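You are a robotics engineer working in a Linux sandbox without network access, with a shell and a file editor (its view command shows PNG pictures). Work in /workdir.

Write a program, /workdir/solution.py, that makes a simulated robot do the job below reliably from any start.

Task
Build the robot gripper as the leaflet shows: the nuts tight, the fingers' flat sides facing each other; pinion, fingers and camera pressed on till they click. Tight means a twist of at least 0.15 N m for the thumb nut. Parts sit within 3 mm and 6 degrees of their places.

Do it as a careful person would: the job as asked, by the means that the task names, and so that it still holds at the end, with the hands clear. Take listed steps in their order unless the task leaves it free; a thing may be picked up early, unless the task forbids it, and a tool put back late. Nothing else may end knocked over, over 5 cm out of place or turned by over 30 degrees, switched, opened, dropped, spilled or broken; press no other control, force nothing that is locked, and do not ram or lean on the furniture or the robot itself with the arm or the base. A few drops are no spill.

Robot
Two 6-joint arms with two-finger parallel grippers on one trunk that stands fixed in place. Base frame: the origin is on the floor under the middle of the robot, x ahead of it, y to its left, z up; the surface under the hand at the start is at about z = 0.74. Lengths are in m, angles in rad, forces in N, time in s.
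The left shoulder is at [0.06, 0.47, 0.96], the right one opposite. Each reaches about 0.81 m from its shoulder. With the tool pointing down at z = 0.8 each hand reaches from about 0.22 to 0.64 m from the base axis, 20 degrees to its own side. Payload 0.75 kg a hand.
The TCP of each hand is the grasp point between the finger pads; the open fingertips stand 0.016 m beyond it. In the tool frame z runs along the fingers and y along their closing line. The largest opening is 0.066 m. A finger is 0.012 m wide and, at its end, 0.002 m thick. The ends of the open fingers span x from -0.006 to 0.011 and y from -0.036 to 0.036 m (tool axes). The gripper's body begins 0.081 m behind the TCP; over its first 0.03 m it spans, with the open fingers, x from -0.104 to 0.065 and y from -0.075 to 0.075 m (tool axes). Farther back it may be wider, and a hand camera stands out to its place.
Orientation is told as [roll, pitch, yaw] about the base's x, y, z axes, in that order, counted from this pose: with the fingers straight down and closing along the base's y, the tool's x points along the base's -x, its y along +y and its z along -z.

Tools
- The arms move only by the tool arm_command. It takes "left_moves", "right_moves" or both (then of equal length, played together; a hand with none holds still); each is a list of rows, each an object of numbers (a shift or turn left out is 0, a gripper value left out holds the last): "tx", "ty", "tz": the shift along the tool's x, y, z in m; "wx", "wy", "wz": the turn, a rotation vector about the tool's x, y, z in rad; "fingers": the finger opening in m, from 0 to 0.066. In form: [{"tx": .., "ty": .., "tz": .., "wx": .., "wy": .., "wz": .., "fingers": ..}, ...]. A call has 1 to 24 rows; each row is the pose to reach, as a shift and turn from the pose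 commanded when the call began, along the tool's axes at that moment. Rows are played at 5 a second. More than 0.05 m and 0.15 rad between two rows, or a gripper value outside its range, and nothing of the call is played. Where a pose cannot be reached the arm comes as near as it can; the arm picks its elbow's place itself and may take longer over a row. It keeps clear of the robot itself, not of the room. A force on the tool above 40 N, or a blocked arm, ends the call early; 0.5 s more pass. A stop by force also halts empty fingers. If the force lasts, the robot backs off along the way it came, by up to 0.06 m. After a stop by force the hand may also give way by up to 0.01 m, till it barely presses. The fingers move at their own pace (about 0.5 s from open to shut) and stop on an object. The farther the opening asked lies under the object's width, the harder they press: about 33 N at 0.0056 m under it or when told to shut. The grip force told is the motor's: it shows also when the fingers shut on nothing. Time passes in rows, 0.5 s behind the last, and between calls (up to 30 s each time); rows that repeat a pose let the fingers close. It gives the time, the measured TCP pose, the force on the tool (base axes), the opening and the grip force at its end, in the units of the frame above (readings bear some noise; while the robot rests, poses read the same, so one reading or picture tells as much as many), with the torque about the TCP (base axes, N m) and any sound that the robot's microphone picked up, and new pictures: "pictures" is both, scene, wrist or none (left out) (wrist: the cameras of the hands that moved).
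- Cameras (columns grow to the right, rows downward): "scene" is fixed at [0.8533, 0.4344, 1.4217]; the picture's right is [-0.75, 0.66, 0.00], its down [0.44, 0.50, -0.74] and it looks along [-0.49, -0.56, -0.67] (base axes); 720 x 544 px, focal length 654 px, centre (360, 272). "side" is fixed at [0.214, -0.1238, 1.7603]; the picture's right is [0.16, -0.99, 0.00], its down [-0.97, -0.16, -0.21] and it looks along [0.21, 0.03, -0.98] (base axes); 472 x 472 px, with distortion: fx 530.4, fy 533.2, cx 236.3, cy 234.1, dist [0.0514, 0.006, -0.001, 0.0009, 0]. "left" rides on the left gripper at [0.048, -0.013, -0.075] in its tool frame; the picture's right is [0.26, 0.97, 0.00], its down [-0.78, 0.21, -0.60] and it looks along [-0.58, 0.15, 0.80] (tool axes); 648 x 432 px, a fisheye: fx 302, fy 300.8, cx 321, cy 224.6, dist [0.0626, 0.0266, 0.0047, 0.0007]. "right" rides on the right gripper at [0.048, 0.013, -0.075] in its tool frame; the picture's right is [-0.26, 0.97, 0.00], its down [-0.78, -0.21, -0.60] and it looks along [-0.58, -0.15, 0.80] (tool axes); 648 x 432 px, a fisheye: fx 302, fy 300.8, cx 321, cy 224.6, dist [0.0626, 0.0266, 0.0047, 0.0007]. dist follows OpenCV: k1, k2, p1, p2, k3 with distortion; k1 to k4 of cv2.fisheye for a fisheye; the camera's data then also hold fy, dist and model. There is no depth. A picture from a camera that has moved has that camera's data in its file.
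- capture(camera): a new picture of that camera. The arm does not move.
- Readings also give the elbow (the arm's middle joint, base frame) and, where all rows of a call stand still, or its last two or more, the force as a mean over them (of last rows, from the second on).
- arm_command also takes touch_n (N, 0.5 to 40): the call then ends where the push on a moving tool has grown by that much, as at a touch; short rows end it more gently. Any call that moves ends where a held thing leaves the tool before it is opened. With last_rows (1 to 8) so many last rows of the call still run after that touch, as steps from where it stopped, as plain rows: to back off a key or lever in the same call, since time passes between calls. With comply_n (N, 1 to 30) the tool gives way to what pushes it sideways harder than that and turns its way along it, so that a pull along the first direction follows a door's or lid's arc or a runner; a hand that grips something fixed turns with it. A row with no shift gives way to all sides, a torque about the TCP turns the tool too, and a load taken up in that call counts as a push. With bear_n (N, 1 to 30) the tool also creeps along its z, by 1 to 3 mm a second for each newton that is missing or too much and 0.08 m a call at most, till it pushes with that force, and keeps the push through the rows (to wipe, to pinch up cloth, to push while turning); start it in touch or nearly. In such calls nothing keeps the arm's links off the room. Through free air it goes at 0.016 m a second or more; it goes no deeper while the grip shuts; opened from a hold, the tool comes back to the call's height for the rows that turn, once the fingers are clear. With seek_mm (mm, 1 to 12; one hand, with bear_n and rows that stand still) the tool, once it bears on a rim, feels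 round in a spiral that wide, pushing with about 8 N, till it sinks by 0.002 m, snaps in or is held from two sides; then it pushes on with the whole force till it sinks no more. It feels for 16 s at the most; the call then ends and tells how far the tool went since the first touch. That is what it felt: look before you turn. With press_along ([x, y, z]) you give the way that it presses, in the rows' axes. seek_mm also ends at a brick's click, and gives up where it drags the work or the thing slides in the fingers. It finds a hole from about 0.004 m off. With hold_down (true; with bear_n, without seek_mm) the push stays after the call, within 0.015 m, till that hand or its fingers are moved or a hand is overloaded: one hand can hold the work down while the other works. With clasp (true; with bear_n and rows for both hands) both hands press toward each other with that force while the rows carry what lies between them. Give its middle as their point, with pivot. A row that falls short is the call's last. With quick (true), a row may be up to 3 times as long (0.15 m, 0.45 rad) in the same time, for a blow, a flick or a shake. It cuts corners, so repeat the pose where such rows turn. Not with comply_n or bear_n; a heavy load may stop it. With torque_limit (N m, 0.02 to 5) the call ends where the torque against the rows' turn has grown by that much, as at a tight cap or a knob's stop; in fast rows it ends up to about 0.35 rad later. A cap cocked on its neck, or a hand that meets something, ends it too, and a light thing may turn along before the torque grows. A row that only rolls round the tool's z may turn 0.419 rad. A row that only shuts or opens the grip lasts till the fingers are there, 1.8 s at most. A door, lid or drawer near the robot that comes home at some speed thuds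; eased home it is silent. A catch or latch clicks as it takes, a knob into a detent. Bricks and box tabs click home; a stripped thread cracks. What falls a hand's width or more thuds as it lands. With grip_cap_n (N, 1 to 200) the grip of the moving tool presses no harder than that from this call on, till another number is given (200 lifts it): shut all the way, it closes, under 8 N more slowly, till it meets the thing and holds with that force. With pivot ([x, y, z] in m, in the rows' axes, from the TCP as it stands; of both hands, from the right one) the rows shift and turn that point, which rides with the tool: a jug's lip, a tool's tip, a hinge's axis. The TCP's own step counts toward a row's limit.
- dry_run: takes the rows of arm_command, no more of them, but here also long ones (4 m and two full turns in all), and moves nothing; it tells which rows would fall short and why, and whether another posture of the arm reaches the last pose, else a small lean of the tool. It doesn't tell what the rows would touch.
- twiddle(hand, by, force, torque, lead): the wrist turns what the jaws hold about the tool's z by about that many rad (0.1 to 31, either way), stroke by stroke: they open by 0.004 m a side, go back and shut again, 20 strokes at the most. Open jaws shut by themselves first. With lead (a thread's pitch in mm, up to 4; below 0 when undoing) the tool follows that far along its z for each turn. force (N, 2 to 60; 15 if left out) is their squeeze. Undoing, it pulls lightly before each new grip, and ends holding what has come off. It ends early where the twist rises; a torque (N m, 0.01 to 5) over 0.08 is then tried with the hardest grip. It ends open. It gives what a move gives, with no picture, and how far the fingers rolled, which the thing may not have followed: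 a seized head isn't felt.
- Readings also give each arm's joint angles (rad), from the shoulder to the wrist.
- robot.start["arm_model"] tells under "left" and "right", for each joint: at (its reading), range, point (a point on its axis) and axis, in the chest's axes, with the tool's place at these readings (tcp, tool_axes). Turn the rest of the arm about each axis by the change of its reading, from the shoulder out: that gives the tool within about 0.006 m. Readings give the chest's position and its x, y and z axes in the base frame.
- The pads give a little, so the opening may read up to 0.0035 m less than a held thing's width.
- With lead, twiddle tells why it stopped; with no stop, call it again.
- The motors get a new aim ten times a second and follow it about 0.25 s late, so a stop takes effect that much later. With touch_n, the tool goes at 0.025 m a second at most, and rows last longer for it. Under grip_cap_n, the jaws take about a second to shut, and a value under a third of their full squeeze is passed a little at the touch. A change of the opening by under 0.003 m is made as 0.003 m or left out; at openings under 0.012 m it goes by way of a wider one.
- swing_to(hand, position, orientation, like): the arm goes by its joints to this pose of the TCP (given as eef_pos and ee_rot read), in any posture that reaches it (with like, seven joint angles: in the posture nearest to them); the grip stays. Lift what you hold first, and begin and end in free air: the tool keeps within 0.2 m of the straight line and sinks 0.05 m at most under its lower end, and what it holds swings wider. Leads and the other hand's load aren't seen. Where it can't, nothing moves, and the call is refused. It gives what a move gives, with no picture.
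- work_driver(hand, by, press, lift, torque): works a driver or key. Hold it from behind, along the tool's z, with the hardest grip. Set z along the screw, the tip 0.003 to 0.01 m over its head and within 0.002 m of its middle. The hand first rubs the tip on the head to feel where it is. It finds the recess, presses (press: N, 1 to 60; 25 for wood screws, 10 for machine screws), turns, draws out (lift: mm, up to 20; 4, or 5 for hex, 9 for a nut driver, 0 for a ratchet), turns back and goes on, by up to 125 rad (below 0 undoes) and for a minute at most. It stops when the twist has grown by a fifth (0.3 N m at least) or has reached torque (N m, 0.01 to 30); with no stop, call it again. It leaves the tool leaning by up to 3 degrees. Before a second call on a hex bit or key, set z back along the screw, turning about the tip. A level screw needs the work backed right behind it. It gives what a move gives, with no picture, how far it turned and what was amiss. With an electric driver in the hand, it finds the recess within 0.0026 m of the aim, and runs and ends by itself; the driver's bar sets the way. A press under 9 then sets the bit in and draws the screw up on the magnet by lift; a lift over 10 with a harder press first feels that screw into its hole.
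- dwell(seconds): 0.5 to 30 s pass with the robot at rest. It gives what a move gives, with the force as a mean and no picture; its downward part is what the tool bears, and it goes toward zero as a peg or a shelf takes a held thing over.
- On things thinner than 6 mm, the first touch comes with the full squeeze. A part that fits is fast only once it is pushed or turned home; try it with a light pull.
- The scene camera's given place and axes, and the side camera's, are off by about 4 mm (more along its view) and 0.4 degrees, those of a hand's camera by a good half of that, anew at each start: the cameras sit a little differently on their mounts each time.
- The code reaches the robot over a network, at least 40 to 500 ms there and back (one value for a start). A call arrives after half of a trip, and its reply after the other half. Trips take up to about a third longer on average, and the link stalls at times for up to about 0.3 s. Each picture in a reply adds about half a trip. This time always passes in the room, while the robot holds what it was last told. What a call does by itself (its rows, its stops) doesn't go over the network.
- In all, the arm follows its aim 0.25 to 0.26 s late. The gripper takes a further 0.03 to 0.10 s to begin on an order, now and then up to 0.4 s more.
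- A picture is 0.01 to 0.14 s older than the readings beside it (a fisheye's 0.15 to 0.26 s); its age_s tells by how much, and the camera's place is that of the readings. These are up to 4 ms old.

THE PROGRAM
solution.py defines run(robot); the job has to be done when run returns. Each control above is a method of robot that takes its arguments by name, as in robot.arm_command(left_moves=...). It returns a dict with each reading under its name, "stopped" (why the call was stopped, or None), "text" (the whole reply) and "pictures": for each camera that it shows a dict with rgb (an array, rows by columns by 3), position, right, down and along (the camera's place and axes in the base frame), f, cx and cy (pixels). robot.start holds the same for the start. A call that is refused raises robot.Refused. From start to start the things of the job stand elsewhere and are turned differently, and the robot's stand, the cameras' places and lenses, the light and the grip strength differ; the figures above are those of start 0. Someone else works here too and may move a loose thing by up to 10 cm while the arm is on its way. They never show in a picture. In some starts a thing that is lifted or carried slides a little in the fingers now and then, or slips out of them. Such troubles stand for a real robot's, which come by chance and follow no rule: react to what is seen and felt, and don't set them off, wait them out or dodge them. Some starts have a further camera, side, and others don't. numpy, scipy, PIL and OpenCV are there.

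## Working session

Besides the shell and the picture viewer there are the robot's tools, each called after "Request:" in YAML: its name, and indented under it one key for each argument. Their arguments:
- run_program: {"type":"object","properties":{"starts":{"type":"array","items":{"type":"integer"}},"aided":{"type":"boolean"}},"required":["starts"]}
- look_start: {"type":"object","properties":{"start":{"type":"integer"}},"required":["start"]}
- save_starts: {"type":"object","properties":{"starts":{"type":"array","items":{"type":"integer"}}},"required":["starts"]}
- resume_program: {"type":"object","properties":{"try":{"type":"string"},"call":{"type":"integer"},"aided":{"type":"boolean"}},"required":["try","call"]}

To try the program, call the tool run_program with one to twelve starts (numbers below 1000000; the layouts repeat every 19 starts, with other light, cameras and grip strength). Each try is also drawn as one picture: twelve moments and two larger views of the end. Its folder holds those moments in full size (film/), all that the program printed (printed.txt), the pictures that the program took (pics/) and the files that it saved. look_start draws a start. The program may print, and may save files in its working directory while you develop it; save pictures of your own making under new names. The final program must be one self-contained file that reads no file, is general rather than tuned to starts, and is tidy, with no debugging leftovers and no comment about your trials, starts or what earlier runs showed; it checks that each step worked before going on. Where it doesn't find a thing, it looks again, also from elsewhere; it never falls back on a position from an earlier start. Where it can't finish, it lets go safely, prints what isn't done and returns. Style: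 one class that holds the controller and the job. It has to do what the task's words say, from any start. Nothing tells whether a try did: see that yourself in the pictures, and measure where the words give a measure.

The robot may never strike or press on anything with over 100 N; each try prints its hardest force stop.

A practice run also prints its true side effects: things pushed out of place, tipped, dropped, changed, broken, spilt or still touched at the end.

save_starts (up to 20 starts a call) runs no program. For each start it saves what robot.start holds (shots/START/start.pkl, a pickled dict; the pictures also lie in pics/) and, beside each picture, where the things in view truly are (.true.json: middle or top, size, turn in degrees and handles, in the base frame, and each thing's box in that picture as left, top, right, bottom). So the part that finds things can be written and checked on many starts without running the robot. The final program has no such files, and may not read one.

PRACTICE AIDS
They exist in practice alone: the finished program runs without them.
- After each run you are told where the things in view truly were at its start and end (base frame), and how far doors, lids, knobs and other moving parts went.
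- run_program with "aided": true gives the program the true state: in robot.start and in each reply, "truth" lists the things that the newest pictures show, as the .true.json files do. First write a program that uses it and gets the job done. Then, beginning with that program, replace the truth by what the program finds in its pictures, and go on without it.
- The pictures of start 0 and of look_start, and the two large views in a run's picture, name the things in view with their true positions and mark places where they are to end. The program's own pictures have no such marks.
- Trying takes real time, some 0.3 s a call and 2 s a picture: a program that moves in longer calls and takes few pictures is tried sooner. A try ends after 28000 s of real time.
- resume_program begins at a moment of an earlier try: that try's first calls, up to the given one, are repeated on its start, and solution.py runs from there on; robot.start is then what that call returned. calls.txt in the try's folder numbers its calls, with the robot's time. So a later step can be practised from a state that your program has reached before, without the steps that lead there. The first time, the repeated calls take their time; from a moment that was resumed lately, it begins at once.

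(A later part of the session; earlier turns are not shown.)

```bash
cd /workdir; cat src/a_geo.py src/b_vision.py
```

```text
import itertools
from types import SimpleNamespace as Rec
import cv2
import numpy as np
from scipy.optimize import least_squares
from scipy.spatial import ConvexHull
from scipy.spatial.transform import Rotation

MM = 0.001
UP = np.array([0.0, 0.0, 1.0])


# ---------------------------------------------------------------- rigid motions

def unit(v):
    v = np.asarray(v, float)
    return v / (np.linalg.norm(v, axis=-1, keepdims=True) + 1e-12)


def turn(w):
    """Rotation matrix of a rotation vector."""
    return cv2.Rodrigues(np.array(w, float))[0]


def turn_vector(R):
    return Rotation.from_matrix(R).as_rotvec()


def angle_of(R):
    return float(np.arccos(np.clip((np.trace(R[:3, :3]) - 1) / 2, -1, 1)))


def rot_x(a):
    return turn([a, 0, 0])


def rot_y(a):
    return turn([0, a, 0])


def rot_z(a):
    return turn([0, 0, a])


def pose(R=None, p=None):
    M = np.eye(4)
    if R is not None:
        M[:3, :3] = R
    if p is not None:
        M[:3, 3] = p
    return M


def shift(p):
    return pose(None, p)


def inverse(M):
    return np.linalg.inv(M)


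def move(M, points):
    return np.asarray(points) @ M[:3, :3].T + M[:3, 3]


def twist(x):
    """Pose of a six-vector: shift, then rotation vector."""
    return pose(turn(x[3:6]), x[:3])


def twist_of(M):
    return np.r_[M[:3, 3], turn_vector(M[:3, :3])]


# ---------------------------------------------------------------- cameras

def lens_of(picture):
    return Rec(f=np.array([picture['f'], picture.get('fy', picture['f'])]),
               c=np.array([picture['cx'], picture['cy']]),
               k=np.array(picture.get('dist', np.zeros(5)), float),
               fisheye=picture.get('model') == 'fisheye')


def place_of(picture):
    u, _, vt = np.linalg.svd(np.array([picture['right'], picture['down'], picture['along']], float).T)
    return pose(u @ vt, picture['position'])


def project(lens, points):
    """Pixels of points given in the camera's axes."""
    x, y, z, k = points[..., 0], points[..., 1], points[..., 2], lens.k
    if lens.fisheye:
        r = np.hypot(x, y) + 1e-12
        t = np.arctan2(r, z)
        s = t * t
        g = t * (1 + s * (k[0] + s * (k[1] + s * (k[2] + s * k[3])))) / r
        return np.stack([x * g, y * g], -1) * lens.f + lens.c
    z = np.maximum(z, 1e-3)
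    x, y = x / z, y / z
    s = x * x + y * y
    g = 1 + s * (k[0] + s * (k[1] + s * k[4]))
    return np.stack([x * g + 2 * k[2] * x * y + k[3] * (s + 2 * x * x),
                     y * g + k[2] * (s + 2 * y * y) + 2 * k[3] * x * y], -1) * lens.f + lens.c


def rays(lens, pixels):
    """Unit rays, in the camera's axes, through pixels."""
    q, k = (np.asarray(pixels, float) - lens.c) / lens.f, lens.k
    if lens.fisheye:
        d = np.linalg.norm(q, axis=-1) + 1e-12
        t = d.copy()
        for _ in range(6):
            s = t * t
            t = t - ((t * (1 + s * (k[0] + s * (k[1] + s * (k[2] + s * k[3])))) - d)
                     / (1 + s * (3 * k[0] + s * (5 * k[1] + s * (7 * k[2] + s * 9 * k[3])))))
        return np.concatenate([q * (np.sin(t) / d)[..., None], np.cos(t)[..., None]], -1)
    v = np.concatenate([q, np.ones(q.shape[:-1] + (1,))], -1)
    for _ in range(6):
        v[..., :2] += q - (project(lens, v) - lens.c) / lens.f
    return unit(v)


def pixel_jacobian(lens, points):
    """Pixels, and their derivatives by the points (n, 2, 3)."""
    px = project(lens, points)
    return px, np.stack([(project(lens, points + 1e-6 * e) - px) * 1e6 for e in np.eye(3)], -1)


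def sample(image, px):
    """Bilinear samples of an image at an (n, m, 2) array of pixels."""
    return cv2.remap(image, px.astype(np.float32), None, cv2.INTER_LINEAR, borderMode=cv2.BORDER_REPLICATE)


# ---------------------------------------------------------------- shapes (given in mm, kept in m)

def outline(x0, x1, y0, y1, z, r=0.0):
    """A rectangle at height z, with corners rounded by r."""
    corners = [(x1 - r, y1 - r), (x0 + r, y1 - r), (x0 + r, y0 + r), (x1 - r, y0 + r)]
    arc = np.linspace(0, np.pi / 2, 5) if r else [0.0]
    return np.array([(x + r * np.cos(a + i * np.pi / 2), y + r * np.sin(a + i * np.pi / 2), z)
                     for i, (x, y) in enumerate(corners) for a in arc])


def circle(x, y, z, r, n=24):
    a = np.arange(n) * 2 * np.pi / n
    r = r * 2 / (1 + np.cos(np.pi / n))
    return np.stack([x + r * np.cos(a), y + r * np.sin(a), np.full(n, float(z))], -1)


def block(x0, x1, y0, y1, z0, z1, r=0.0):
    return outline(x0, x1, y0, y1, z0, r), outline(x0, x1, y0, y1, z1, r)


def rod(x, y, r, z0, z1, r1=None):
    return circle(x, y, z0, r), circle(x, y, z1, r if r1 is None else r1)


def frame(outer, inner, z0, z1):
    """Four walls between two rectangles (x0, x1, y0, y1)."""
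    (a, b, c, d), (e, f, g, h) = outer, inner
    return [block(a, e, c, d, z0, z1), block(f, b, c, d, z0, z1),
            block(a, b, c, g, z0, z1), block(a, b, h, d, z0, z1)]


def depth_in(shape, points):
    """How far points lie inside a shape; outside, minus a lower bound of their distance."""
    h = points @ shape.normals.T - shape.offsets
    return -np.maximum.reduceat(h, shape.starts, axis=-1).min(-1)


def make_shape(solids, rings=(), step=1.0):
    """A body of convex solids (bottom and top polygon each), with points along all its edges.

    rings are rims of holes: (polygon, sign of the z normal of the face they lie in)."""
    vertices, normals, offsets, starts, edges = [], [], [], [], []
    for low, high in solids:
        n, first = len(low), len(vertices)
        vertices += [*low, *high]
        side = unit(np.cross(np.roll(low, -1, 0) - low + np.roll(high, -1, 0) - high,
                             high - low + np.roll(high - low, -1, 0)))
        starts.append(len(normals))
        normals += [*side, -UP, UP]
        offsets += [*(side * low).sum(1), -low[0, 2], high[0, 2]]
        for i in range(n):
            j = (i + 1) % n
            edges += [(first + i, first + j, side[i], -UP, 0), (first + n + i, first + n + j, side[i], UP, 0),
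                      (first + i, first + n + i, side[i], side[i - 1], int(side[i] @ side[i - 1] > 0.9))]
    for ring, sign in rings:
        n, first = len(ring), len(vertices)
        vertices += [*ring]
        edges += [(first + i, first + (i + 1) % n, sign * UP, sign * UP, 2) for i in range(n)]
    V = np.array(vertices) * MM
    shape = Rec(corners=np.vstack([np.vstack(s) for s in solids]) * MM, normals=np.array(normals),
                offsets=np.array(offsets) * MM, starts=np.array(starts))
    ends = np.cumsum([0] + [2 * len(low) for low, _ in solids])
    shape.slices = [slice(i, j) for i, j in zip(ends, ends[1:])]
    low, high = shape.corners.min(0), shape.corners.max(0)
    shape.low, shape.high = low, high
    shape.middle, shape.radius = (low + high) / 2, np.linalg.norm(high - low) / 2
    a, b, n1, n2, kind = (np.array(column) for column in zip(*edges))
    count = np.maximum(1, np.round(np.linalg.norm(V[b] - V[a], axis=1) / (step * MM))).astype(int)
    edge = np.repeat(np.arange(len(a)), count)
    along = np.concatenate([(np.arange(c) + 0.5) / c for c in count])[:, None]
    a, b, n1, n2, kind = a[edge], b[edge], n1[edge], n2[edge], kind[edge]
    P = V[a] * (1 - along) + V[b] * along
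    inside = sum(depth_in(shape, P + 0.05 * MM * (i * n1 + j * n2)) > 0 for i in (-1, 1) for j in (-1, 1))
    keep = (kind == 2) | np.where(kind == 1, depth_in(shape, P + 0.05 * MM * (n1 + n2)) < 0, inside % 2 == 1)
    keep[np.setdiff1d(np.flatnonzero(keep), np.flatnonzero(keep)[
        np.unique(np.round(P[keep] / (0.3 * step * MM)), axis=0, return_index=True)[1]])] = False
    shape.points, shape.tangents = P[keep], unit(V[b] - V[a])[keep]
    shape.n1, shape.n2, shape.kind, shape.edge = n1[keep], n2[keep], kind[keep], edge[keep]
    shape.convex = (inside == 1)[keep] | (shape.kind == 1)
    return shape


def blocked(shape, eye, points, skin=0.15 * MM):
    """Which points the shape hides from the eye (all in the shape's axes)."""
    d = points - eye
    out = np.zeros(len(points), bool)
    to_middle = shape.middle - eye
    near = np.linalg.norm(np.cross(unit(d), to_middle), axis=1) < shape.radius + abs(skin)
    if near.any():
        slope = (d[near] @ shape.normals.T).astype(np.float32)
        slope[np.abs(slope) < 1e-9] = 1e-9
        t = (shape.offsets - skin - shape.normals @ eye).astype(np.float32) / slope
        enter = np.maximum.reduceat(np.where(slope < 0, t, np.float32(0)), shape.starts, axis=1)
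        leave = np.minimum.reduceat(np.where(slope > 0, t, np.float32(1)), shape.starts, axis=1)
        out[near] = (enter < leave).any(1)
    return out
from a_geo import *


# ---------------------------------------------------------------- pictures

MAT_COLOUR = np.array([150, 180, 205], np.float32)


def make_view(picture):
    """A picture with its lens and place; covers are (shape, pose in the camera's axes, margin) of what hides it."""
    image = cv2.GaussianBlur(np.asarray(picture['rgb']).astype(np.float32), (0, 0), 0.7)
    return Rec(image=image, lens=lens_of(picture), camera=place_of(picture), gain=np.ones(3, np.float32),
               covers=[], arm=None)


def in_picture(view, points):
    """Pixels of points given in the camera's axes, and which of them lie in the picture."""
    px = project(view.lens, points)
    h, w = view.image.shape[:2]
    inside = (points[..., 2] > 0.01) & (px > 3).all(-1) & (px < (w - 4, h - 4)).all(-1)
    if view.lens.fisheye:
        inside &= np.linalg.norm(px - view.lens.c, axis=-1) < 0.54 * w
    return px, inside


def likeness(rgb, colour):
    """From -1 to 1: how well balanced pixels match one of the kit's colours."""
    logs = np.log(rgb + 8)
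    u, v, light = logs[..., 0] - logs[..., 1], logs[..., 2] - logs[..., 1], rgb.max(-1)
    tests = {
        'red': lambda: [(u - 0.55) / 0.25, (v + 0.55) / 0.2],
        'blue': lambda: [(v - 0.4) / 0.12],
        'yellow': lambda: [(-v - 0.9 * u - 0.32) / 0.1, (0.36 - 0.15 * v - u) / 0.08],
        'orange': lambda: [(u - 0.34 + 0.15 * v) / 0.08, (-v - 0.35) / 0.15],
        'black': lambda: [(np.maximum(58, 118 - 190 * np.abs(u - v)) - light) / 15, (0.4 - np.abs(u)) / 0.1],
        'grey': lambda: [(np.clip(300 - 1300 * np.abs(u - v + 0.04), 58, 165) - light) / 15, (0.3 - np.abs(u)) / 0.1],
        'white': lambda: [(light - 90) / 20, (u - v + 0.14) / 0.07, (0.28 - u + v) / 0.07],
        'mat': lambda: [(light - 100) / 20, (v - u - 0.17) / 0.06, (0.55 - v + u) / 0.1],
    }
    return np.clip(np.minimum.reduce(tests[colour]()), -1, 1).astype(np.float32)


def seen_edges(view, shape, M, covers):
    """Indices of the edge points that a view shows of a shape at M; poses are in the camera's axes."""
    eye = inverse(M)[:3, 3]
    d = unit(eye - shape.points)
    f1, f2 = (d * shape.n1).sum(1), (d * shape.n2).sum(1)
    facing = np.where(shape.kind == 1, f1 * f2 < 0, np.maximum(f1, f2) > 0.03)
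    i = np.flatnonzero(facing | ~shape.convex & (shape.kind == 0))
    i = i[in_picture(view, move(M, shape.points[i]))[1]]
    for other, N, margin in covers:
        back = inverse(N)
        i = i[~blocked(other, back[:3, 3], move(back @ M, shape.points[i]), -margin)]
    return i[~blocked(shape, eye, shape.points[i])]


def contour_sides(shape, eye, i):
    """For edge points on a shape's contour the direction out of it, for the others zero."""
    across = unit(np.cross(shape.tangents[i], shape.points[i] - eye))
    hit = [blocked(shape, eye, eye + 3 * (shape.points[i] + s * 0.5 * MM * across - eye), 0) for s in (-1, 1)]
    return across * (hit[0].astype(float) - hit[1])[:, None]


def edge_lines(view, points, tangents):
    """Pixels of edge points (camera's axes), the edges' normals there, and the pixels gained along them per metre."""
    px, J = pixel_jacobian(view.lens, points)
    t = unit(np.einsum('nij,nj->ni', J, tangents))
    normal = np.stack([-t[:, 1], t[:, 0]], -1)
    return px, normal, np.einsum('ni,nij->nj', normal, J)


def edge_offsets(view, px, normal, edge, sigma):
    """For each point the offset of the picture's likeliest edge along its normal, and that edge's strength."""
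    reach = np.ceil(2.5 * sigma)
    s = np.arange(-reach - 1, reach + 1.01, 0.5)
    colours = sample(view.image, px[:, None] + normal[:, None] * s[None, :, None]) * view.gain
    level = colours.mean(-1)[:, 2:-2]
    colours = (colours / 128) ** 1.4 * 91
    slope = colours[:, 2:] - colours[:, :-2]
    total, count = slope.copy(), np.ones(len(px))
    for k in (1, 2):
        same = edge[k:] == edge[:-k]
        total[k:][same] += slope[:-k][same]
        total[:-k][same] += slope[k:][same]
        count[k:] += same
        count[:-k] += same
    g = np.sqrt((total ** 2).sum(-1)) / count[:, None]
    left, mid, right, s = g[:, :-2], g[:, 1:-1], g[:, 2:], s[2:-2]
    strength = mid ** 2 / (mid ** 2 + 0.4 * (level + 10) * (level / 128 + 0.01) ** 0.8)
    merit = np.where((mid >= left) & (mid > right), strength * np.exp(-0.5 * (s / sigma) ** 2), 0)
    rows, best = np.arange(len(px)), merit.argmax(1)
    a, b, c = left[rows, best], mid[rows, best], right[rows, best]
    offset = s[best] + 0.25 * np.clip((c - a) / np.maximum(2 * b - a - c, 1e-6), -1, 1)
    return offset, np.where(merit[rows, best] > 0, strength[rows, best], 0)


def colour_offsets(view, px, outward, colour, sigma):
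    """For each contour point the offset outward at which the colour ends, and how sharply it does."""
    reach = int(np.ceil(2 * sigma))
    s = np.arange(-reach - 3, reach + 3.01)
    like = likeness(sample(view.image, px[:, None] + outward[:, None] * s[None, :, None]) * view.gain, colour)
    step = (like[:, :-5] + like[:, 1:-4] + like[:, 2:-3] - like[:, 3:-2] - like[:, 4:-1] - like[:, 5:]) / 6
    s = s[2:-3] + 0.5
    best = (step * np.exp(-0.25 * (s / sigma) ** 2)).argmax(1)
    return s[best], np.clip(step[np.arange(len(px)), best], 0, 1)


def nudged(M, x, about):
    """A pose shifted by x[:3] and turned by x[3:] about a point."""
    R = turn(x[3:])
    return pose(R, about + x[:3] - R @ about) @ M


def fit(bodies, M, sights, spread, sigmas, colour=None, others=()):
    """Refine the pose M of a rigid group of (shape, pose) on the edges in some (view, camera pose).

    spread: how far M may be off, in shift and turn. sigmas: search widths in pixels, round by round;
    with a colour, those over 2 go by that colour's contour. others: (shape, pose) that may stand in front."""
    start, middle = M, move(bodies[0][1], bodies[0][0].middle)
    prior = np.diag(1 / np.asarray(spread, float) ** 2)
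    seen, known, support, count = [], np.zeros((6, 6)), 0.0, 0
    for round_, sigma in enumerate(sigmas):
        if round_ % 3 == 0:
            seen = [piece for view, camera in sights for piece in seen_pieces(bodies, M, view, camera, others, colour)]
        about = move(M, middle)
        known, pull, support, count = np.zeros((6, 6)), np.zeros(6), 0.0, 0
        for view, camera, points, tangents, edge, outward in seen:
            to_camera = inverse(camera) @ M
            px, normal, gain = edge_lines(view, move(to_camera, points), tangents @ to_camera[:3, :3].T)
            if colour and sigma > 2:
                side = np.sign((gain * (outward @ to_camera[:3, :3].T)).sum(1))
                offset, weight = colour_offsets(view, px, normal * side[:, None], colour, sigma)
                offset, weight = offset * side, weight * side ** 2
            else:
                offset, weight = edge_offsets(view, px, normal, edge, sigma)
            support += (weight * np.exp(-0.5 * (offset / 0.7) ** 2)).sum()
            count += len(px)
            weight = weight / (1 + (offset / (0.6 * sigma)) ** 2) / max(2, sigma) ** 2 * 2
            gain = gain @ camera[:3, :3].T
            J = np.hstack([gain, np.cross(move(M, points) - about, gain)])
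            known += J.T @ (J * weight[:, None])
            pull += J.T @ (weight * offset)
        gone = np.r_[about - move(start, middle), turn_vector(M[:3, :3] @ start[:3, :3].T)]
        M = nudged(M, np.linalg.solve(known + prior, pull - prior @ gone), about)
    return Rec(pose=M, known=known, support=support / (count + 10), count=count)


def seen_pieces(bodies, M, view, camera, others, colour):
    """The edge points that a view shows of each body of a group, in the group's axes."""
    back = inverse(camera)
    placed = [(shape, back @ M @ N, 0.3 * MM) for shape, N in bodies]
    front = view.covers + [(shape, back @ N, MM) for shape, N in others]
    for k, (shape, N) in enumerate(bodies):
        i = seen_edges(view, shape, placed[k][1], front + placed[:k] + placed[k + 1:])
        if len(i):
            outward = contour_sides(shape, inverse(placed[k][1])[:3, 3], i) @ N[:3, :3].T if colour else None
            yield view, camera, move(N, shape.points[i]), shape.tangents[i] @ N[:3, :3].T, shape.edge[i], outward


def paint(canvas, shape, M, focal, value=1, grow=0):
    """Draw the silhouette of a shape at M into the middle of a pinhole picture."""
    points = move(M, shape.corners)
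    px = points[:, :2] / np.maximum(points[:, 2:], 0.004) * focal + (len(canvas) - 1) / 2
    px = np.clip(px * 16, -3e5, 3e5).astype(np.int32)
    for solid in shape.slices:
        if points[solid, 2].max() > 0.004:
            hull = cv2.convexHull(px[solid])
            cv2.fillConvexPoly(canvas, hull, value, cv2.LINE_8, 4)
            if grow:
                cv2.polylines(canvas, [hull], True, value, 2 * grow, cv2.LINE_8, 4)
    return canvas


def make_patch(view, camera, point, half, size, others=()):
    """A square pinhole picture round a point, half metres to each side, with a mask of what is not hidden."""
    target = move(inverse(camera), point)
    along = unit(target)
    right = unit(np.cross([0, 1, 0], along))
    axes = pose(np.stack([right, np.cross(along, right), along], 1))
    focal = (size - 1) / 2 * np.linalg.norm(target) / half
    steps = (np.arange(size) - (size - 1) / 2) / focal
    grid = np.stack([*np.meshgrid(steps, steps), np.ones((size, size))], -1)
    px, inside = in_picture(view, grid @ axes[:3, :3].T)
    hidden = np.zeros((size, size), np.uint8)
    for shape, N, _ in view.covers:
        paint(hidden, shape, inverse(axes) @ N, focal, grow=1)
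    for shape, N in others:
        paint(hidden, shape, inverse(camera @ axes) @ N, focal)
    return Rec(rgb=sample(view.image, px) * view.gain, free=inside & (hidden == 0), focal=focal, camera=camera @ axes)


def stencil(shape, M, focal, size):
    """A shape's silhouette and a narrow band round it."""
    inner = paint(np.zeros((size, size), np.uint8), shape, M, focal)
    inner = cv2.erode(inner, np.ones((2, 2), np.uint8), anchor=(0, 0)) | cv2.erode(inner, np.ones((2, 2), np.uint8))
    return inner.astype(np.float32), (cv2.dilate(inner, np.ones((7, 7), np.uint8)) - inner).astype(np.float32)


def match_outlines(patch, colour, shape, poses, size):
    """Slide the silhouette of each pose over a patch; gives (contrast, pose turned to its best place)."""
    like = likeness(patch.rgb, colour) * patch.free
    eye, back, found = patch.camera[:3, 3], inverse(patch.camera), []
    for M in poses:
        inner, band = stencil(shape, back @ M, patch.focal, size)
        weights = inner / (inner.sum() + 1) - band / (band.sum() + 1)
        _, best, _, place = cv2.minMaxLoc(cv2.matchTemplate(like, weights, cv2.TM_CCORR))
        off = (np.array(place) - (len(like) - size) / 2) / patch.focal
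        middle = move(M, shape.middle)
        ray = patch.camera[:3, :3] @ np.r_[off, 1]
        found.append((best / 2, M, eye + unit(ray) * np.linalg.norm(middle - eye) - middle))
    return sorted(found, key=lambda item: -item[0])


def contrast(view, camera, shape, M, colour, others=()):
    """From -1 to 1, how well a shape at M fills a blot of its colour; and how much of it is in sight."""
    patch = make_patch(view, camera, move(M, shape.middle), 1.25 * shape.radius, 96, others)
    inner, band = stencil(shape, inverse(patch.camera) @ M, patch.focal, 96)
    like, inner_seen, band_seen = likeness(patch.rgb, colour), inner * patch.free, band * patch.free
    return Rec(inside=(like * inner_seen).sum() / (inner_seen.sum() + 5), seen=inner_seen.sum() / (inner.sum() + 1),
               outside=(like * band_seen).sum() / (band_seen.sum() + 5))
```

```bash
cd /workdir; cat src/c_arm.py src/d_kit.py
```

```text
from b_vision import *


# ---------------------------------------------------------------- the arm

UPPER_ARM, FOREARM, HAND = 0.30594, 0.3, 0.1998
FLANGE = np.array([[0, 0, 1], [0, 1, 0], [-1, 0, 0]], float)
DOWN = np.diag([-1.0, 1.0, -1.0])
WIDEST = 0.066
PADS = np.array([2.5, 0, 12]) * MM
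SAG = np.array([0, -6, 0, 0, 0, 0]) * MM
FRICTION = np.array([2, 14, 7, 4, 4, 3]) * MM
STIFFNESS = np.array([50, 265, 227, 78, 40, 10.0])


def spins(axis, angles):
    """Rotation matrices about a coordinate axis for an array of angles."""
    i, j = (axis + 1) % 3, (axis + 2) % 3
    R = np.zeros(np.shape(angles) + (3, 3))
    R[..., axis, axis] = 1
    R[..., i, i] = R[..., j, j] = np.cos(angles)
    R[..., j, i] = np.sin(angles)
    R[..., i, j] = -R[..., j, i]
    return R


def forward(shoulder, q):
    """Tool poses for joint angles (..., 6)."""
    upper = spins(2, q[..., 0]) @ spins(1, q[..., 1])
    fore = upper @ spins(1, q[..., 2])
    hand = fore @ spins(0, q[..., 3]) @ spins(1, q[..., 4]) @ spins(0, q[..., 5])
    M = np.zeros(q.shape[:-1] + (4, 4))
    M[..., :3, :3] = hand @ FLANGE
    M[..., :3, 3] = shoulder + UPPER_ARM * upper[..., 0] + FOREARM * fore[..., 0] + HAND * hand[..., 0]
    M[..., 3, 3] = 1
    return M


def backward(shoulder, M):
    """Joint angles for tool poses (..., 4, 4); beyond its reach the arm comes out straight."""
    w = M[..., :3, 3] - HAND * M[..., :3, 2] - shoulder
    d = np.linalg.norm(w, axis=-1)
    waist = np.arctan2(w[..., 1], w[..., 0])
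    elbow = np.arccos(np.clip((d * d - UPPER_ARM ** 2 - FOREARM ** 2) / (2 * UPPER_ARM * FOREARM), -1, 1))
    lift = -np.arcsin(w[..., 2] / d) - np.arctan2(FOREARM * np.sin(elbow), UPPER_ARM + FOREARM * np.cos(elbow))
    W = spins(1, -lift - elbow) @ spins(2, -waist) @ M[..., :3, :3] @ FLANGE.T
    return np.stack([waist, lift, elbow, np.arctan2(W[..., 1, 0], -W[..., 2, 0]),
                     np.arccos(np.clip(W[..., 0, 0], -1, 1)), np.arctan2(W[..., 0, 1], W[..., 0, 2])], -1)


def jacobian(shoulder, q, point):
    """Shift of a point that rides with the tool, and the tool's turn, per radian of each joint."""
    M = forward(shoulder, q + np.vstack([np.zeros(6), 1e-6 * np.eye(6)]))
    D = (M[1:] @ inverse(M[0]) - np.eye(4)) * 1e6
    return np.vstack([(D @ np.r_[point, 1])[:, :3].T, D[:, 2, 1], D[:, 0, 2], D[:, 1, 0]])


def strain(arm, q):
    """A cost of postures that grows toward the arm's limits and is infinite beyond them."""
    elbow, bend, rolls = q[..., 2], q[..., 4], np.abs(q - arm.zero)[..., [3, 5]]
    allowed = ((elbow > 0.3) & (elbow < 2.6) & (bend > 0.2) & (bend < 2.0) & (rolls[..., 0] < 2.0)
               & (rolls[..., 1] < 2.92) & (np.abs(q[..., 0]) < 1.6))
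    cost = (np.maximum(0, 0.7 - elbow) * 2.5) ** 2 + (np.maximum(0, 0.6 - bend) * 2.5) ** 2
    return np.where(allowed, cost + np.maximum(0, rolls[..., 1] - 2.5) ** 2, np.inf)


def read_pose(reply, name):
    return pose(Rotation.from_euler('xyz', reply[name + '_ee_rot']).as_matrix() @ DOWN, reply[name + '_eef_pos'])


JAW = make_shape([(outline(-21, 20, 5.4, 24, -38), outline(-1.7, 7.8, 0, 2, 16.3)),
                  (outline(-26, 28, 6.6, 27, -47), outline(-21, 21.5, 5.4, 26, -38)),
                  (outline(-29, 26, 7.5, 28, -60), outline(-26, 28, 6.6, 27, -47)),
                  block(-30, 20, 7.5, 28, -81, -60)], step=2)
PALM = make_shape([block(-32, 32, -75, 75, -130, -81), block(30, 65, -35, 35, -130, -78),
                   (outline(-112, -30, -26, 26, -130), outline(-104, -30, -26, 26, -92))], step=8)
JAW_EDGES = (np.array([[(-2.05, 0.11, 16.6), (-23.08, 5.89, -42.53)], [(-1.23, -0.04, 17.3), (5.06, 0.12, 17.64)],
                       [(7.77, 2.14, 18.47), (16.78, 19.98, -24.94)], [(2.03, 2.06, -0.98), (8.7, 5.53, -35.36)],
                       [(8.68, 6.01, -40.6), (14.56, 7.1, -47.03)], [(-5.43, 7.29, -54.61), (12.2, 7.73, -54.46)],
                       [(0.2, 2.4, -4.48), (-15.78, 6.73, -49.56)]]) + (0.15, 0, -1.15)) * MM


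def jaw_poses(opening):
    return [pose(np.diag([1.0, s, 1.0]), [0, s * opening / 2, 0]) for s in (1, -1)]


def fit_mount(views, told):
    """The hand camera's pose in the tool's axes, from the edges of the open fingers in its pictures."""
    along = np.linspace(0, 1, 14)[:, None, None]
    line = (JAW_EDGES[:, 0] * (1 - along) + JAW_EDGES[:, 1] * along).transpose(1, 0, 2).reshape(-1, 3)
    way = np.repeat(unit(JAW_EDGES[:, 1] - JAW_EDGES[:, 0]), 14, 0)
    points = np.vstack([move(N, line) for N in jaw_poses(WIDEST)])
    tangents = np.vstack([way @ N[:3, :3].T for N in jaw_poses(WIDEST)])
    edge, prior = np.arange(len(points)) // 14, np.diag(1 / np.repeat([0.003, 0.003], 3) ** 2)
    best = None
    for guess in itertools.product((0, 0.004, -0.004), repeat=3):
        x = np.r_[guess, 0, 0, 0]
        for sigma in (10, 7, 5, 4, 3, 2, 1.5, 1, 1):
            back = inverse(told @ twist(x))
            P, known, pull, support = move(back, points), prior.copy(), -prior @ x, 0
            for view in views:
                px, normal, gain = edge_lines(view, P, tangents @ back[:3, :3].T)
                offset, weight = edge_offsets(view, px, normal, edge, sigma)
                weight = (weight ** (4 if sigma > 3 else 1)) * in_picture(view, P)[1] / (1 + (offset / (0.6 * sigma)) ** 2)
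                J = -np.hstack([gain, np.cross(P, gain)])
                known += J.T @ (J * weight[:, None]) / len(views)
                pull += J.T @ (weight * offset) / len(views)
                support += weight.mean() / len(views)
            x = x + np.linalg.solve(known, pull)
        if best is None or support > best.support:
            best = Rec(pose=told @ twist(x), known=known, support=support)
    return best
from c_arm import *


# ---------------------------------------------------------------- the kit

MAT_TOP, MAT_THICKNESS = 0.75, 0.01
MAT_LOW, MAT_HIGH, LEAFLET_FOOT = np.array([-0.185, -0.36]), np.array([0.115, 0.36]), 0.145
WORK_LOW, WORK_HIGH = np.array([-0.21, -0.46]), np.array([LEAFLET_FOOT, 0.46])
RAIL_TOP = 0.012
STUDS = [(x, y) for x in (22.5, -22.5) for y in (62, -62)]
X, Y = np.eye(3)[:2]
REGRIP = 1.5


def base_shape():
    solids = [block(-30, 30, -74, 74, 0, 6, 4), block(-62, -29, -16, 16, 0, 6)]
    solids += frame((-15.4, 15.4, -36.9, 14.9), (-12.4, 12.4, -33.9, 11.9), 6, 18)
    solids += frame((-57.1, -40.8, -10.2, 10.2), (-53.2, -44.7, -6.25, 6.25), 6, 20)
    solids += [rod(x, y, 6, 6, 42) for x, y in STUDS]
    red = make_shape(solids, step=1.5)
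    for x, y in STUDS:
        a, b = np.sign([x, y])
        solids += [rod(x, y, 2.9, 42, 67.4), rod(x, y, 2.9, 67.4, 68.4, 2),
                   block(*sorted([a * 30.4, a * 38.4]), *sorted([b * 56.4, b * 74.4]), 0, 8),
                   block(*sorted([a * 12.4, a * 38.4]), *sorted([b * 74.4, b * 82.4]), 0, 8)]
    return make_shape(solids, step=1.5), red


def fixture_shapes():
    """What is fixed on the mat: two rails and a socket that stand up, two plates and a label that lie flat."""
    return (make_shape([block(30, 106, y - 4, y + 4, 0, 12) for y in (180, 260)], step=3),
            make_shape([block(-24, -6, 309, 331, 0, 14)], step=3),
            make_shape([block(-127, -111, y - 11, y + 11, 0, 1) for y in (-152, -262)] + [block(-180, -162, -67, 67, 0, 0.5)], step=5))


def part_shapes():
    rim = outline(-30, 30, -74, 74, 0, 4)
    ends = [np.vstack([rim[:10], [[-30, 52, 0], [30, 52, 0]]]), np.vstack([rim[10:], [[30, -52, 0], [-30, -52, 0]]])]
    track = [block(-30, 30, -74, 74, 0, 4, 4), block(17.3, 30, -53, 53, 4, 15), block(-30, -17.3, -53, 53, 4, 15),
             block(-9, 9, -53, 53, 4, 8)] + [(e + [0, 0, 4], e + [0, 0, 15]) for e in ends]
    track_holes = [(circle(x, y, z, 3.4), s) for x, y in STUDS for z, s in ((15, 1), (0, -1))]
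    return {
        'servo': make_shape([block(-11.9, 11.9, -22.4, 22.4, 0, 33.9, 1), rod(0, 11, 4, 33.9, 45), rod(0, 11, 2.9, 45, 50.6)],
                            [(circle(x, y, 34.2, 1.5, 12), 1) for x in (9, -9) for y in (19.5, -19.5)]),
        'track': make_shape(track, track_holes + [(circle(0, 0, 8, 5.3), 1), (circle(0, 0, 0, 5.3), -1)], 1.5),
        'pinion': make_shape([rod(0, 0, 10.35, 0, 6.6), rod(0, 0, 6.35, 6.6, 15.8)], [(circle(0, 0, 0, 3.15), -1)]),
        'rack': make_shape([block(9.3, 17, 0, 62, 0, 10), block(-8, 9.3, 0, 20, 4, 10), block(-8, 8, 0, 20, 10, 18),
                            block(-3.8, 3.8, 5.2, 14.8, 18, 29)]),
        'keeper': make_shape([block(-7.5, 7.5, -74, 74, 0, 4, 3.5)],
                             [(circle(0, y, z, 3.4), s) for y in (62, -62) for z, s in ((4, 1), (0, -1))], 1.5),
        'nut': make_shape([rod(0, 0, 10.7, 4, 16), rod(0, 0, 6.5, 0, 4)],
                          [(circle(0, 0, 16, 3.1), 1), (circle(0, 0, 0, 3.1), -1)]),
        'finger': make_shape([block(-8, 8, -9, 9, 0, 11.8), (outline(-8, 8, -9, 9, 11.8), outline(-8, 8, -9, -0.1, 48)),
                              block(-5.45, 5.45, -6.9, -2.1, 48, 64.8)], [(outline(-4, 4, -5, 5, 0), -1)]),
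        'pad': make_shape([block(-8.8, 8.8, -5.8, 5.8, 0.1, 21.8)]),
        'camera': make_shape([block(-10.75, 10.75, -12.8, 12.8, 11.5, 34.3, 1.2), block(-4, 4, -6, 6, 0, 11.5),
                              rod(0, 0, 6.9, 34.3, 42.9)], [(circle(0, 0, 42.9, 4.6), 1)]),
    }


def all_round(height, width, cost):
    return [((0, 0, height), rot_z(a) @ X, width, cost) for a in np.arange(12) * np.pi / 12]


def make_kit():
    """Each kind of part: its colour, its count, the turns that leave it alike, and its holds (point, line, width, cost)."""
    half, full = [np.eye(3), rot_z(np.pi)], [rot_z(a) for a in np.arange(24) * np.pi / 12]
    kinds = [
        Rec(name='servo', colour='black', count=1, alike=half[:1],
            holds=[((0, y, 23), X, 24, abs(y) / 40) for y in (-10, 0, 10)] + [((0, 0, 23), Y, 45, 0.1)]),
        Rec(name='track', colour='white', count=1, alike=half,
            holds=[((0, y, 8), X, 60, (y / 40) ** 2) for y in (-40, -20, 0, 20, 40)]),
        Rec(name='pinion', colour='orange', count=1, alike=full, holds=all_round(13, 13, 0) + all_round(5.5, 20, 0.5)),
        Rec(name='rack', colour='blue', count=2, alike=half[:1],
            holds=[((0, 10, 13), Y, 20, 0), ((0, 10, 16), X, 16, 0.3), ((0, 10, 24), X, 7.6, 0.5), ((0, 10, 24), Y, 9.6, 0.5)]),
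        Rec(name='keeper', colour='white', count=2, alike=half + [rot_x(np.pi), rot_y(np.pi)],
            holds=[((0, y, z), X, 15, (y / 40) ** 2 + c) for y in (-48, -15, 0, 15, 48) for z, c in ((3.5, 0), (0.5, 0), (5, 0.3), (-1, 0.3))]),
        Rec(name='nut', colour='yellow', count=4, alike=full, holds=all_round(10, 21.5, 0)),
        Rec(name='finger', colour='red', count=2, alike=half[:1],
            holds=[((0, -3, z), X, 16, abs(z - 25) / 50) for z in (15, 25, 35)]),
        Rec(name='pad', colour='black', count=2, alike=half, holds=[((0, 0, 11), X, 18, 0), ((0, 0, 11), Y, 12, 0.2)]),
        Rec(name='camera', colour='grey', count=1, alike=half, holds=[((0, 0, 22), Y, 26, 0), ((0, 0, 22), X, 22, 0)]),
    ]
    shapes, solid = part_shapes(), {'pinion': make_shape([rod(0, 0, 9, 0, 2), rod(0, 0, 6, 2, 16)])}
    for kind in kinds:
        kind.shape = shapes[kind.name]
        kind.round = len(kind.alike) == len(full)
        kind.alike = np.array([pose(R, kind.shape.middle - R @ kind.shape.middle) for R in kind.alike])
        kind.rests = distinct(kind, resting_ups(solid.get(kind.name, kind.shape)), 0.1)
        kind.stands = kind.rests[:1] + [up for up in kind.rests[1:] if steadiness(kind.shape, up) > 0.2 or kind.round and abs(up[2]) < 0.3]
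        kind.upright = 8 if kind.name == 'nut' else 1.5
        kind.dip, kind.drop = (2.5 * MM, 3 * MM) if kind.name == 'keeper' else (0, 0)
        kind.leans = distinct(kind, spread_directions(110), 0.22)
        kind.edge_count = mean_edge_count(kind.shape)
        kind.grips = None
    return {kind.name: kind for kind in kinds}


def mean_edge_count(shape):
    """How many edge points a picture of a shape shows on average."""
    counts = []
    for way in spread_directions(12):
        f1, f2 = shape.n1 @ way, shape.n2 @ way
        facing = np.where(shape.kind == 1, f1 * f2 < 0, np.maximum(f1, f2) > 0.03)
        counts.append((~blocked(shape, shape.middle + way, shape.points[facing])).sum())
    return np.mean(counts)


def spread_directions(n):
    z, a = 1 - (2 * np.arange(n) + 1) / n, np.arange(n) * np.pi * (3 - np.sqrt(5))
    return np.stack([np.sqrt(1 - z * z) * np.cos(a), np.sqrt(1 - z * z) * np.sin(a), z], -1)


def centre_of(shape):
    cloud = np.stack(np.meshgrid(*np.linspace(shape.low, shape.high, 25)[1::2].T), -1).reshape(-1, 3)
    return cloud[depth_in(shape, cloud) > 0].mean(0)


def resting_ups(shape):
    """The directions, in a shape's axes, that point up when it rests on a level surface."""
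    centre = centre_of(shape)
    faces = np.unique(ConvexHull(shape.corners).equations.round(6), axis=0)
    heights = -(faces[:, :3] @ centre + faces[:, 3])
    feet = centre + faces[:, :3] * heights[:, None]
    stable = (feet @ faces[:, :3].T + faces[:, 3]).max(1) < 1e-6
    return -faces[stable, :3][np.argsort(faces[stable, 2])]


def steadiness(shape, up):
    """The tangent of the tilt that topples a shape from a rest."""
    corners = shape.corners @ turn_onto(up, UP).T
    centre = turn_onto(up, UP) @ centre_of(shape)
    feet = corners[corners[:, 2] < corners[:, 2].min() + 0.05 * MM, :2]
    if len(feet) < 3:
        return 0
    sides = ConvexHull(feet, qhull_options='QJ').equations
    return -(sides[:, :2] @ centre[:2] + sides[:, 2]).max() / (centre[2] - corners[:, 2].min())


def distinct(kind, ups, angle):
    kept = []
    for up in ups:
        if all((kind.alike[:, :3, :3] @ up @ other).max() < np.cos(angle) for other in kept):
            kept.append(up)
    return kept


def turn_onto(a, b):
    """The shortest rotation that takes direction a to direction b."""
    axis = np.cross(a, b)
    if np.linalg.norm(axis) < 1e-6:
        return np.eye(3) if a @ b > 0 else turn(np.pi * unit(np.cross(a, X if abs(a[0]) < 0.9 else Y)))
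    return turn(unit(axis) * np.arctan2(np.linalg.norm(axis), a @ b))


def laid(shape, R, xy, floor):
    """The pose of a shape turned by R, with its middle over xy, that just touches a floor."""
    return pose(R, np.r_[xy - (R @ shape.middle)[:2], floor - (shape.corners @ R[2]).min()])


def postures(kind, ups, steps):
    """Rotations that bring each of these directions up, at so many headings; of alike ones only one."""
    out = []
    for up in ups:
        same = int((kind.alike[:, :3, :3] @ up @ up > 0.9999).sum())
        out += [rot_z(2 * np.pi * i / steps) @ turn_onto(up, UP) for i in range(max(1, steps // same))]
    return out


def distance_between(a, A, b, B, reach=0.02):
    """The distance between two shapes at poses A and B (negative inside each other), counted up to a reach."""
    least = reach
    if np.linalg.norm(move(A, a.middle) - move(B, b.middle)) < a.radius + b.radius + reach:
        D = inverse(A) @ B
        for shape, points in ((a, move(D, b.points)), (b, move(inverse(D), a.points))):
            points = points[((points > shape.low - least) & (points < shape.high + least)).all(1)]
            if len(points):
                least = min(least, -depth_in(shape, points).max())
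    return least


def grips_of(kind):
    """All ways to hold a part: the tool's pose in the part's axes, the part's width there, and a cost."""
    if kind.grips is None:
        found = []
        for point, line, width, cost in kind.holds:
            point, width = np.array(point) * MM, width * MM
            for sign, a in itertools.product((1, -1), np.radians(np.arange(0, 360, 7.5))):
                z = turn(line * a) @ -UP
                R = np.stack([np.cross(sign * line, z), sign * line, z], 1)
                found.append((pose(R, point - R @ PADS), width, cost))
        if not kind.round:
            found = [g for g in found if distance_between(PALM, g[0], kind.shape, np.eye(4)) > 3 * MM and all(
                distance_between(JAW, g[0] @ N, kind.shape, np.eye(4), 0.002) > 0.3 * MM for N in jaw_poses(g[1] + 2 * MM))]
        kind.grips = Rec(poses=np.array([g[0] for g in found]), widths=np.array([g[1] for g in found]),
                         costs=np.array([g[2] for g in found]))
    return kind.grips


def unlike(kind, A, B):
    """The angle between two poses of a part, short of the turns that leave it alike."""
    traces = np.einsum('ij,nji->n', A[:3, :3].T @ B[:3, :3], kind.alike[:, :3, :3])
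    return float(np.arccos(np.clip((traces.max() - 1) / 2, -1, 1)))


def steps_of_leaflet():
    """The leaflet's steps: the kind of part, its pose in the base's axes and how deep it goes on, in mm."""
    half = rot_z(np.pi)
    steps = [('servo', None, (0, -11, 6), 12), ('track', None, (0, 0, 42), 26.4), ('pinion', None, (0, 0, 51), 5.6),
             ('rack', None, (0, -42, 46), 11), ('rack', half, (0, 42, 46), 11),
             ('keeper', None, (22.5, 0, 57), 11.4), ('keeper', None, (-22.5, 0, 57), 11.4)]
    steps += [('nut', None, (x, y, 61), 7.4) for x, y in STUDS]
    steps += [('finger', half, (0, -32, 64), 11), ('finger', None, (0, 32, 64), 11),
              ('pad', None, (0, -27.5, 112), 17), ('pad', None, (0, 27.5, 112), 17), ('camera', None, (-49, 0, 8.5), 11.5)]
    return [Rec(name=name, place=pose(R, np.array(p) * MM), depth=depth * MM) for name, R, p, depth in steps]
```

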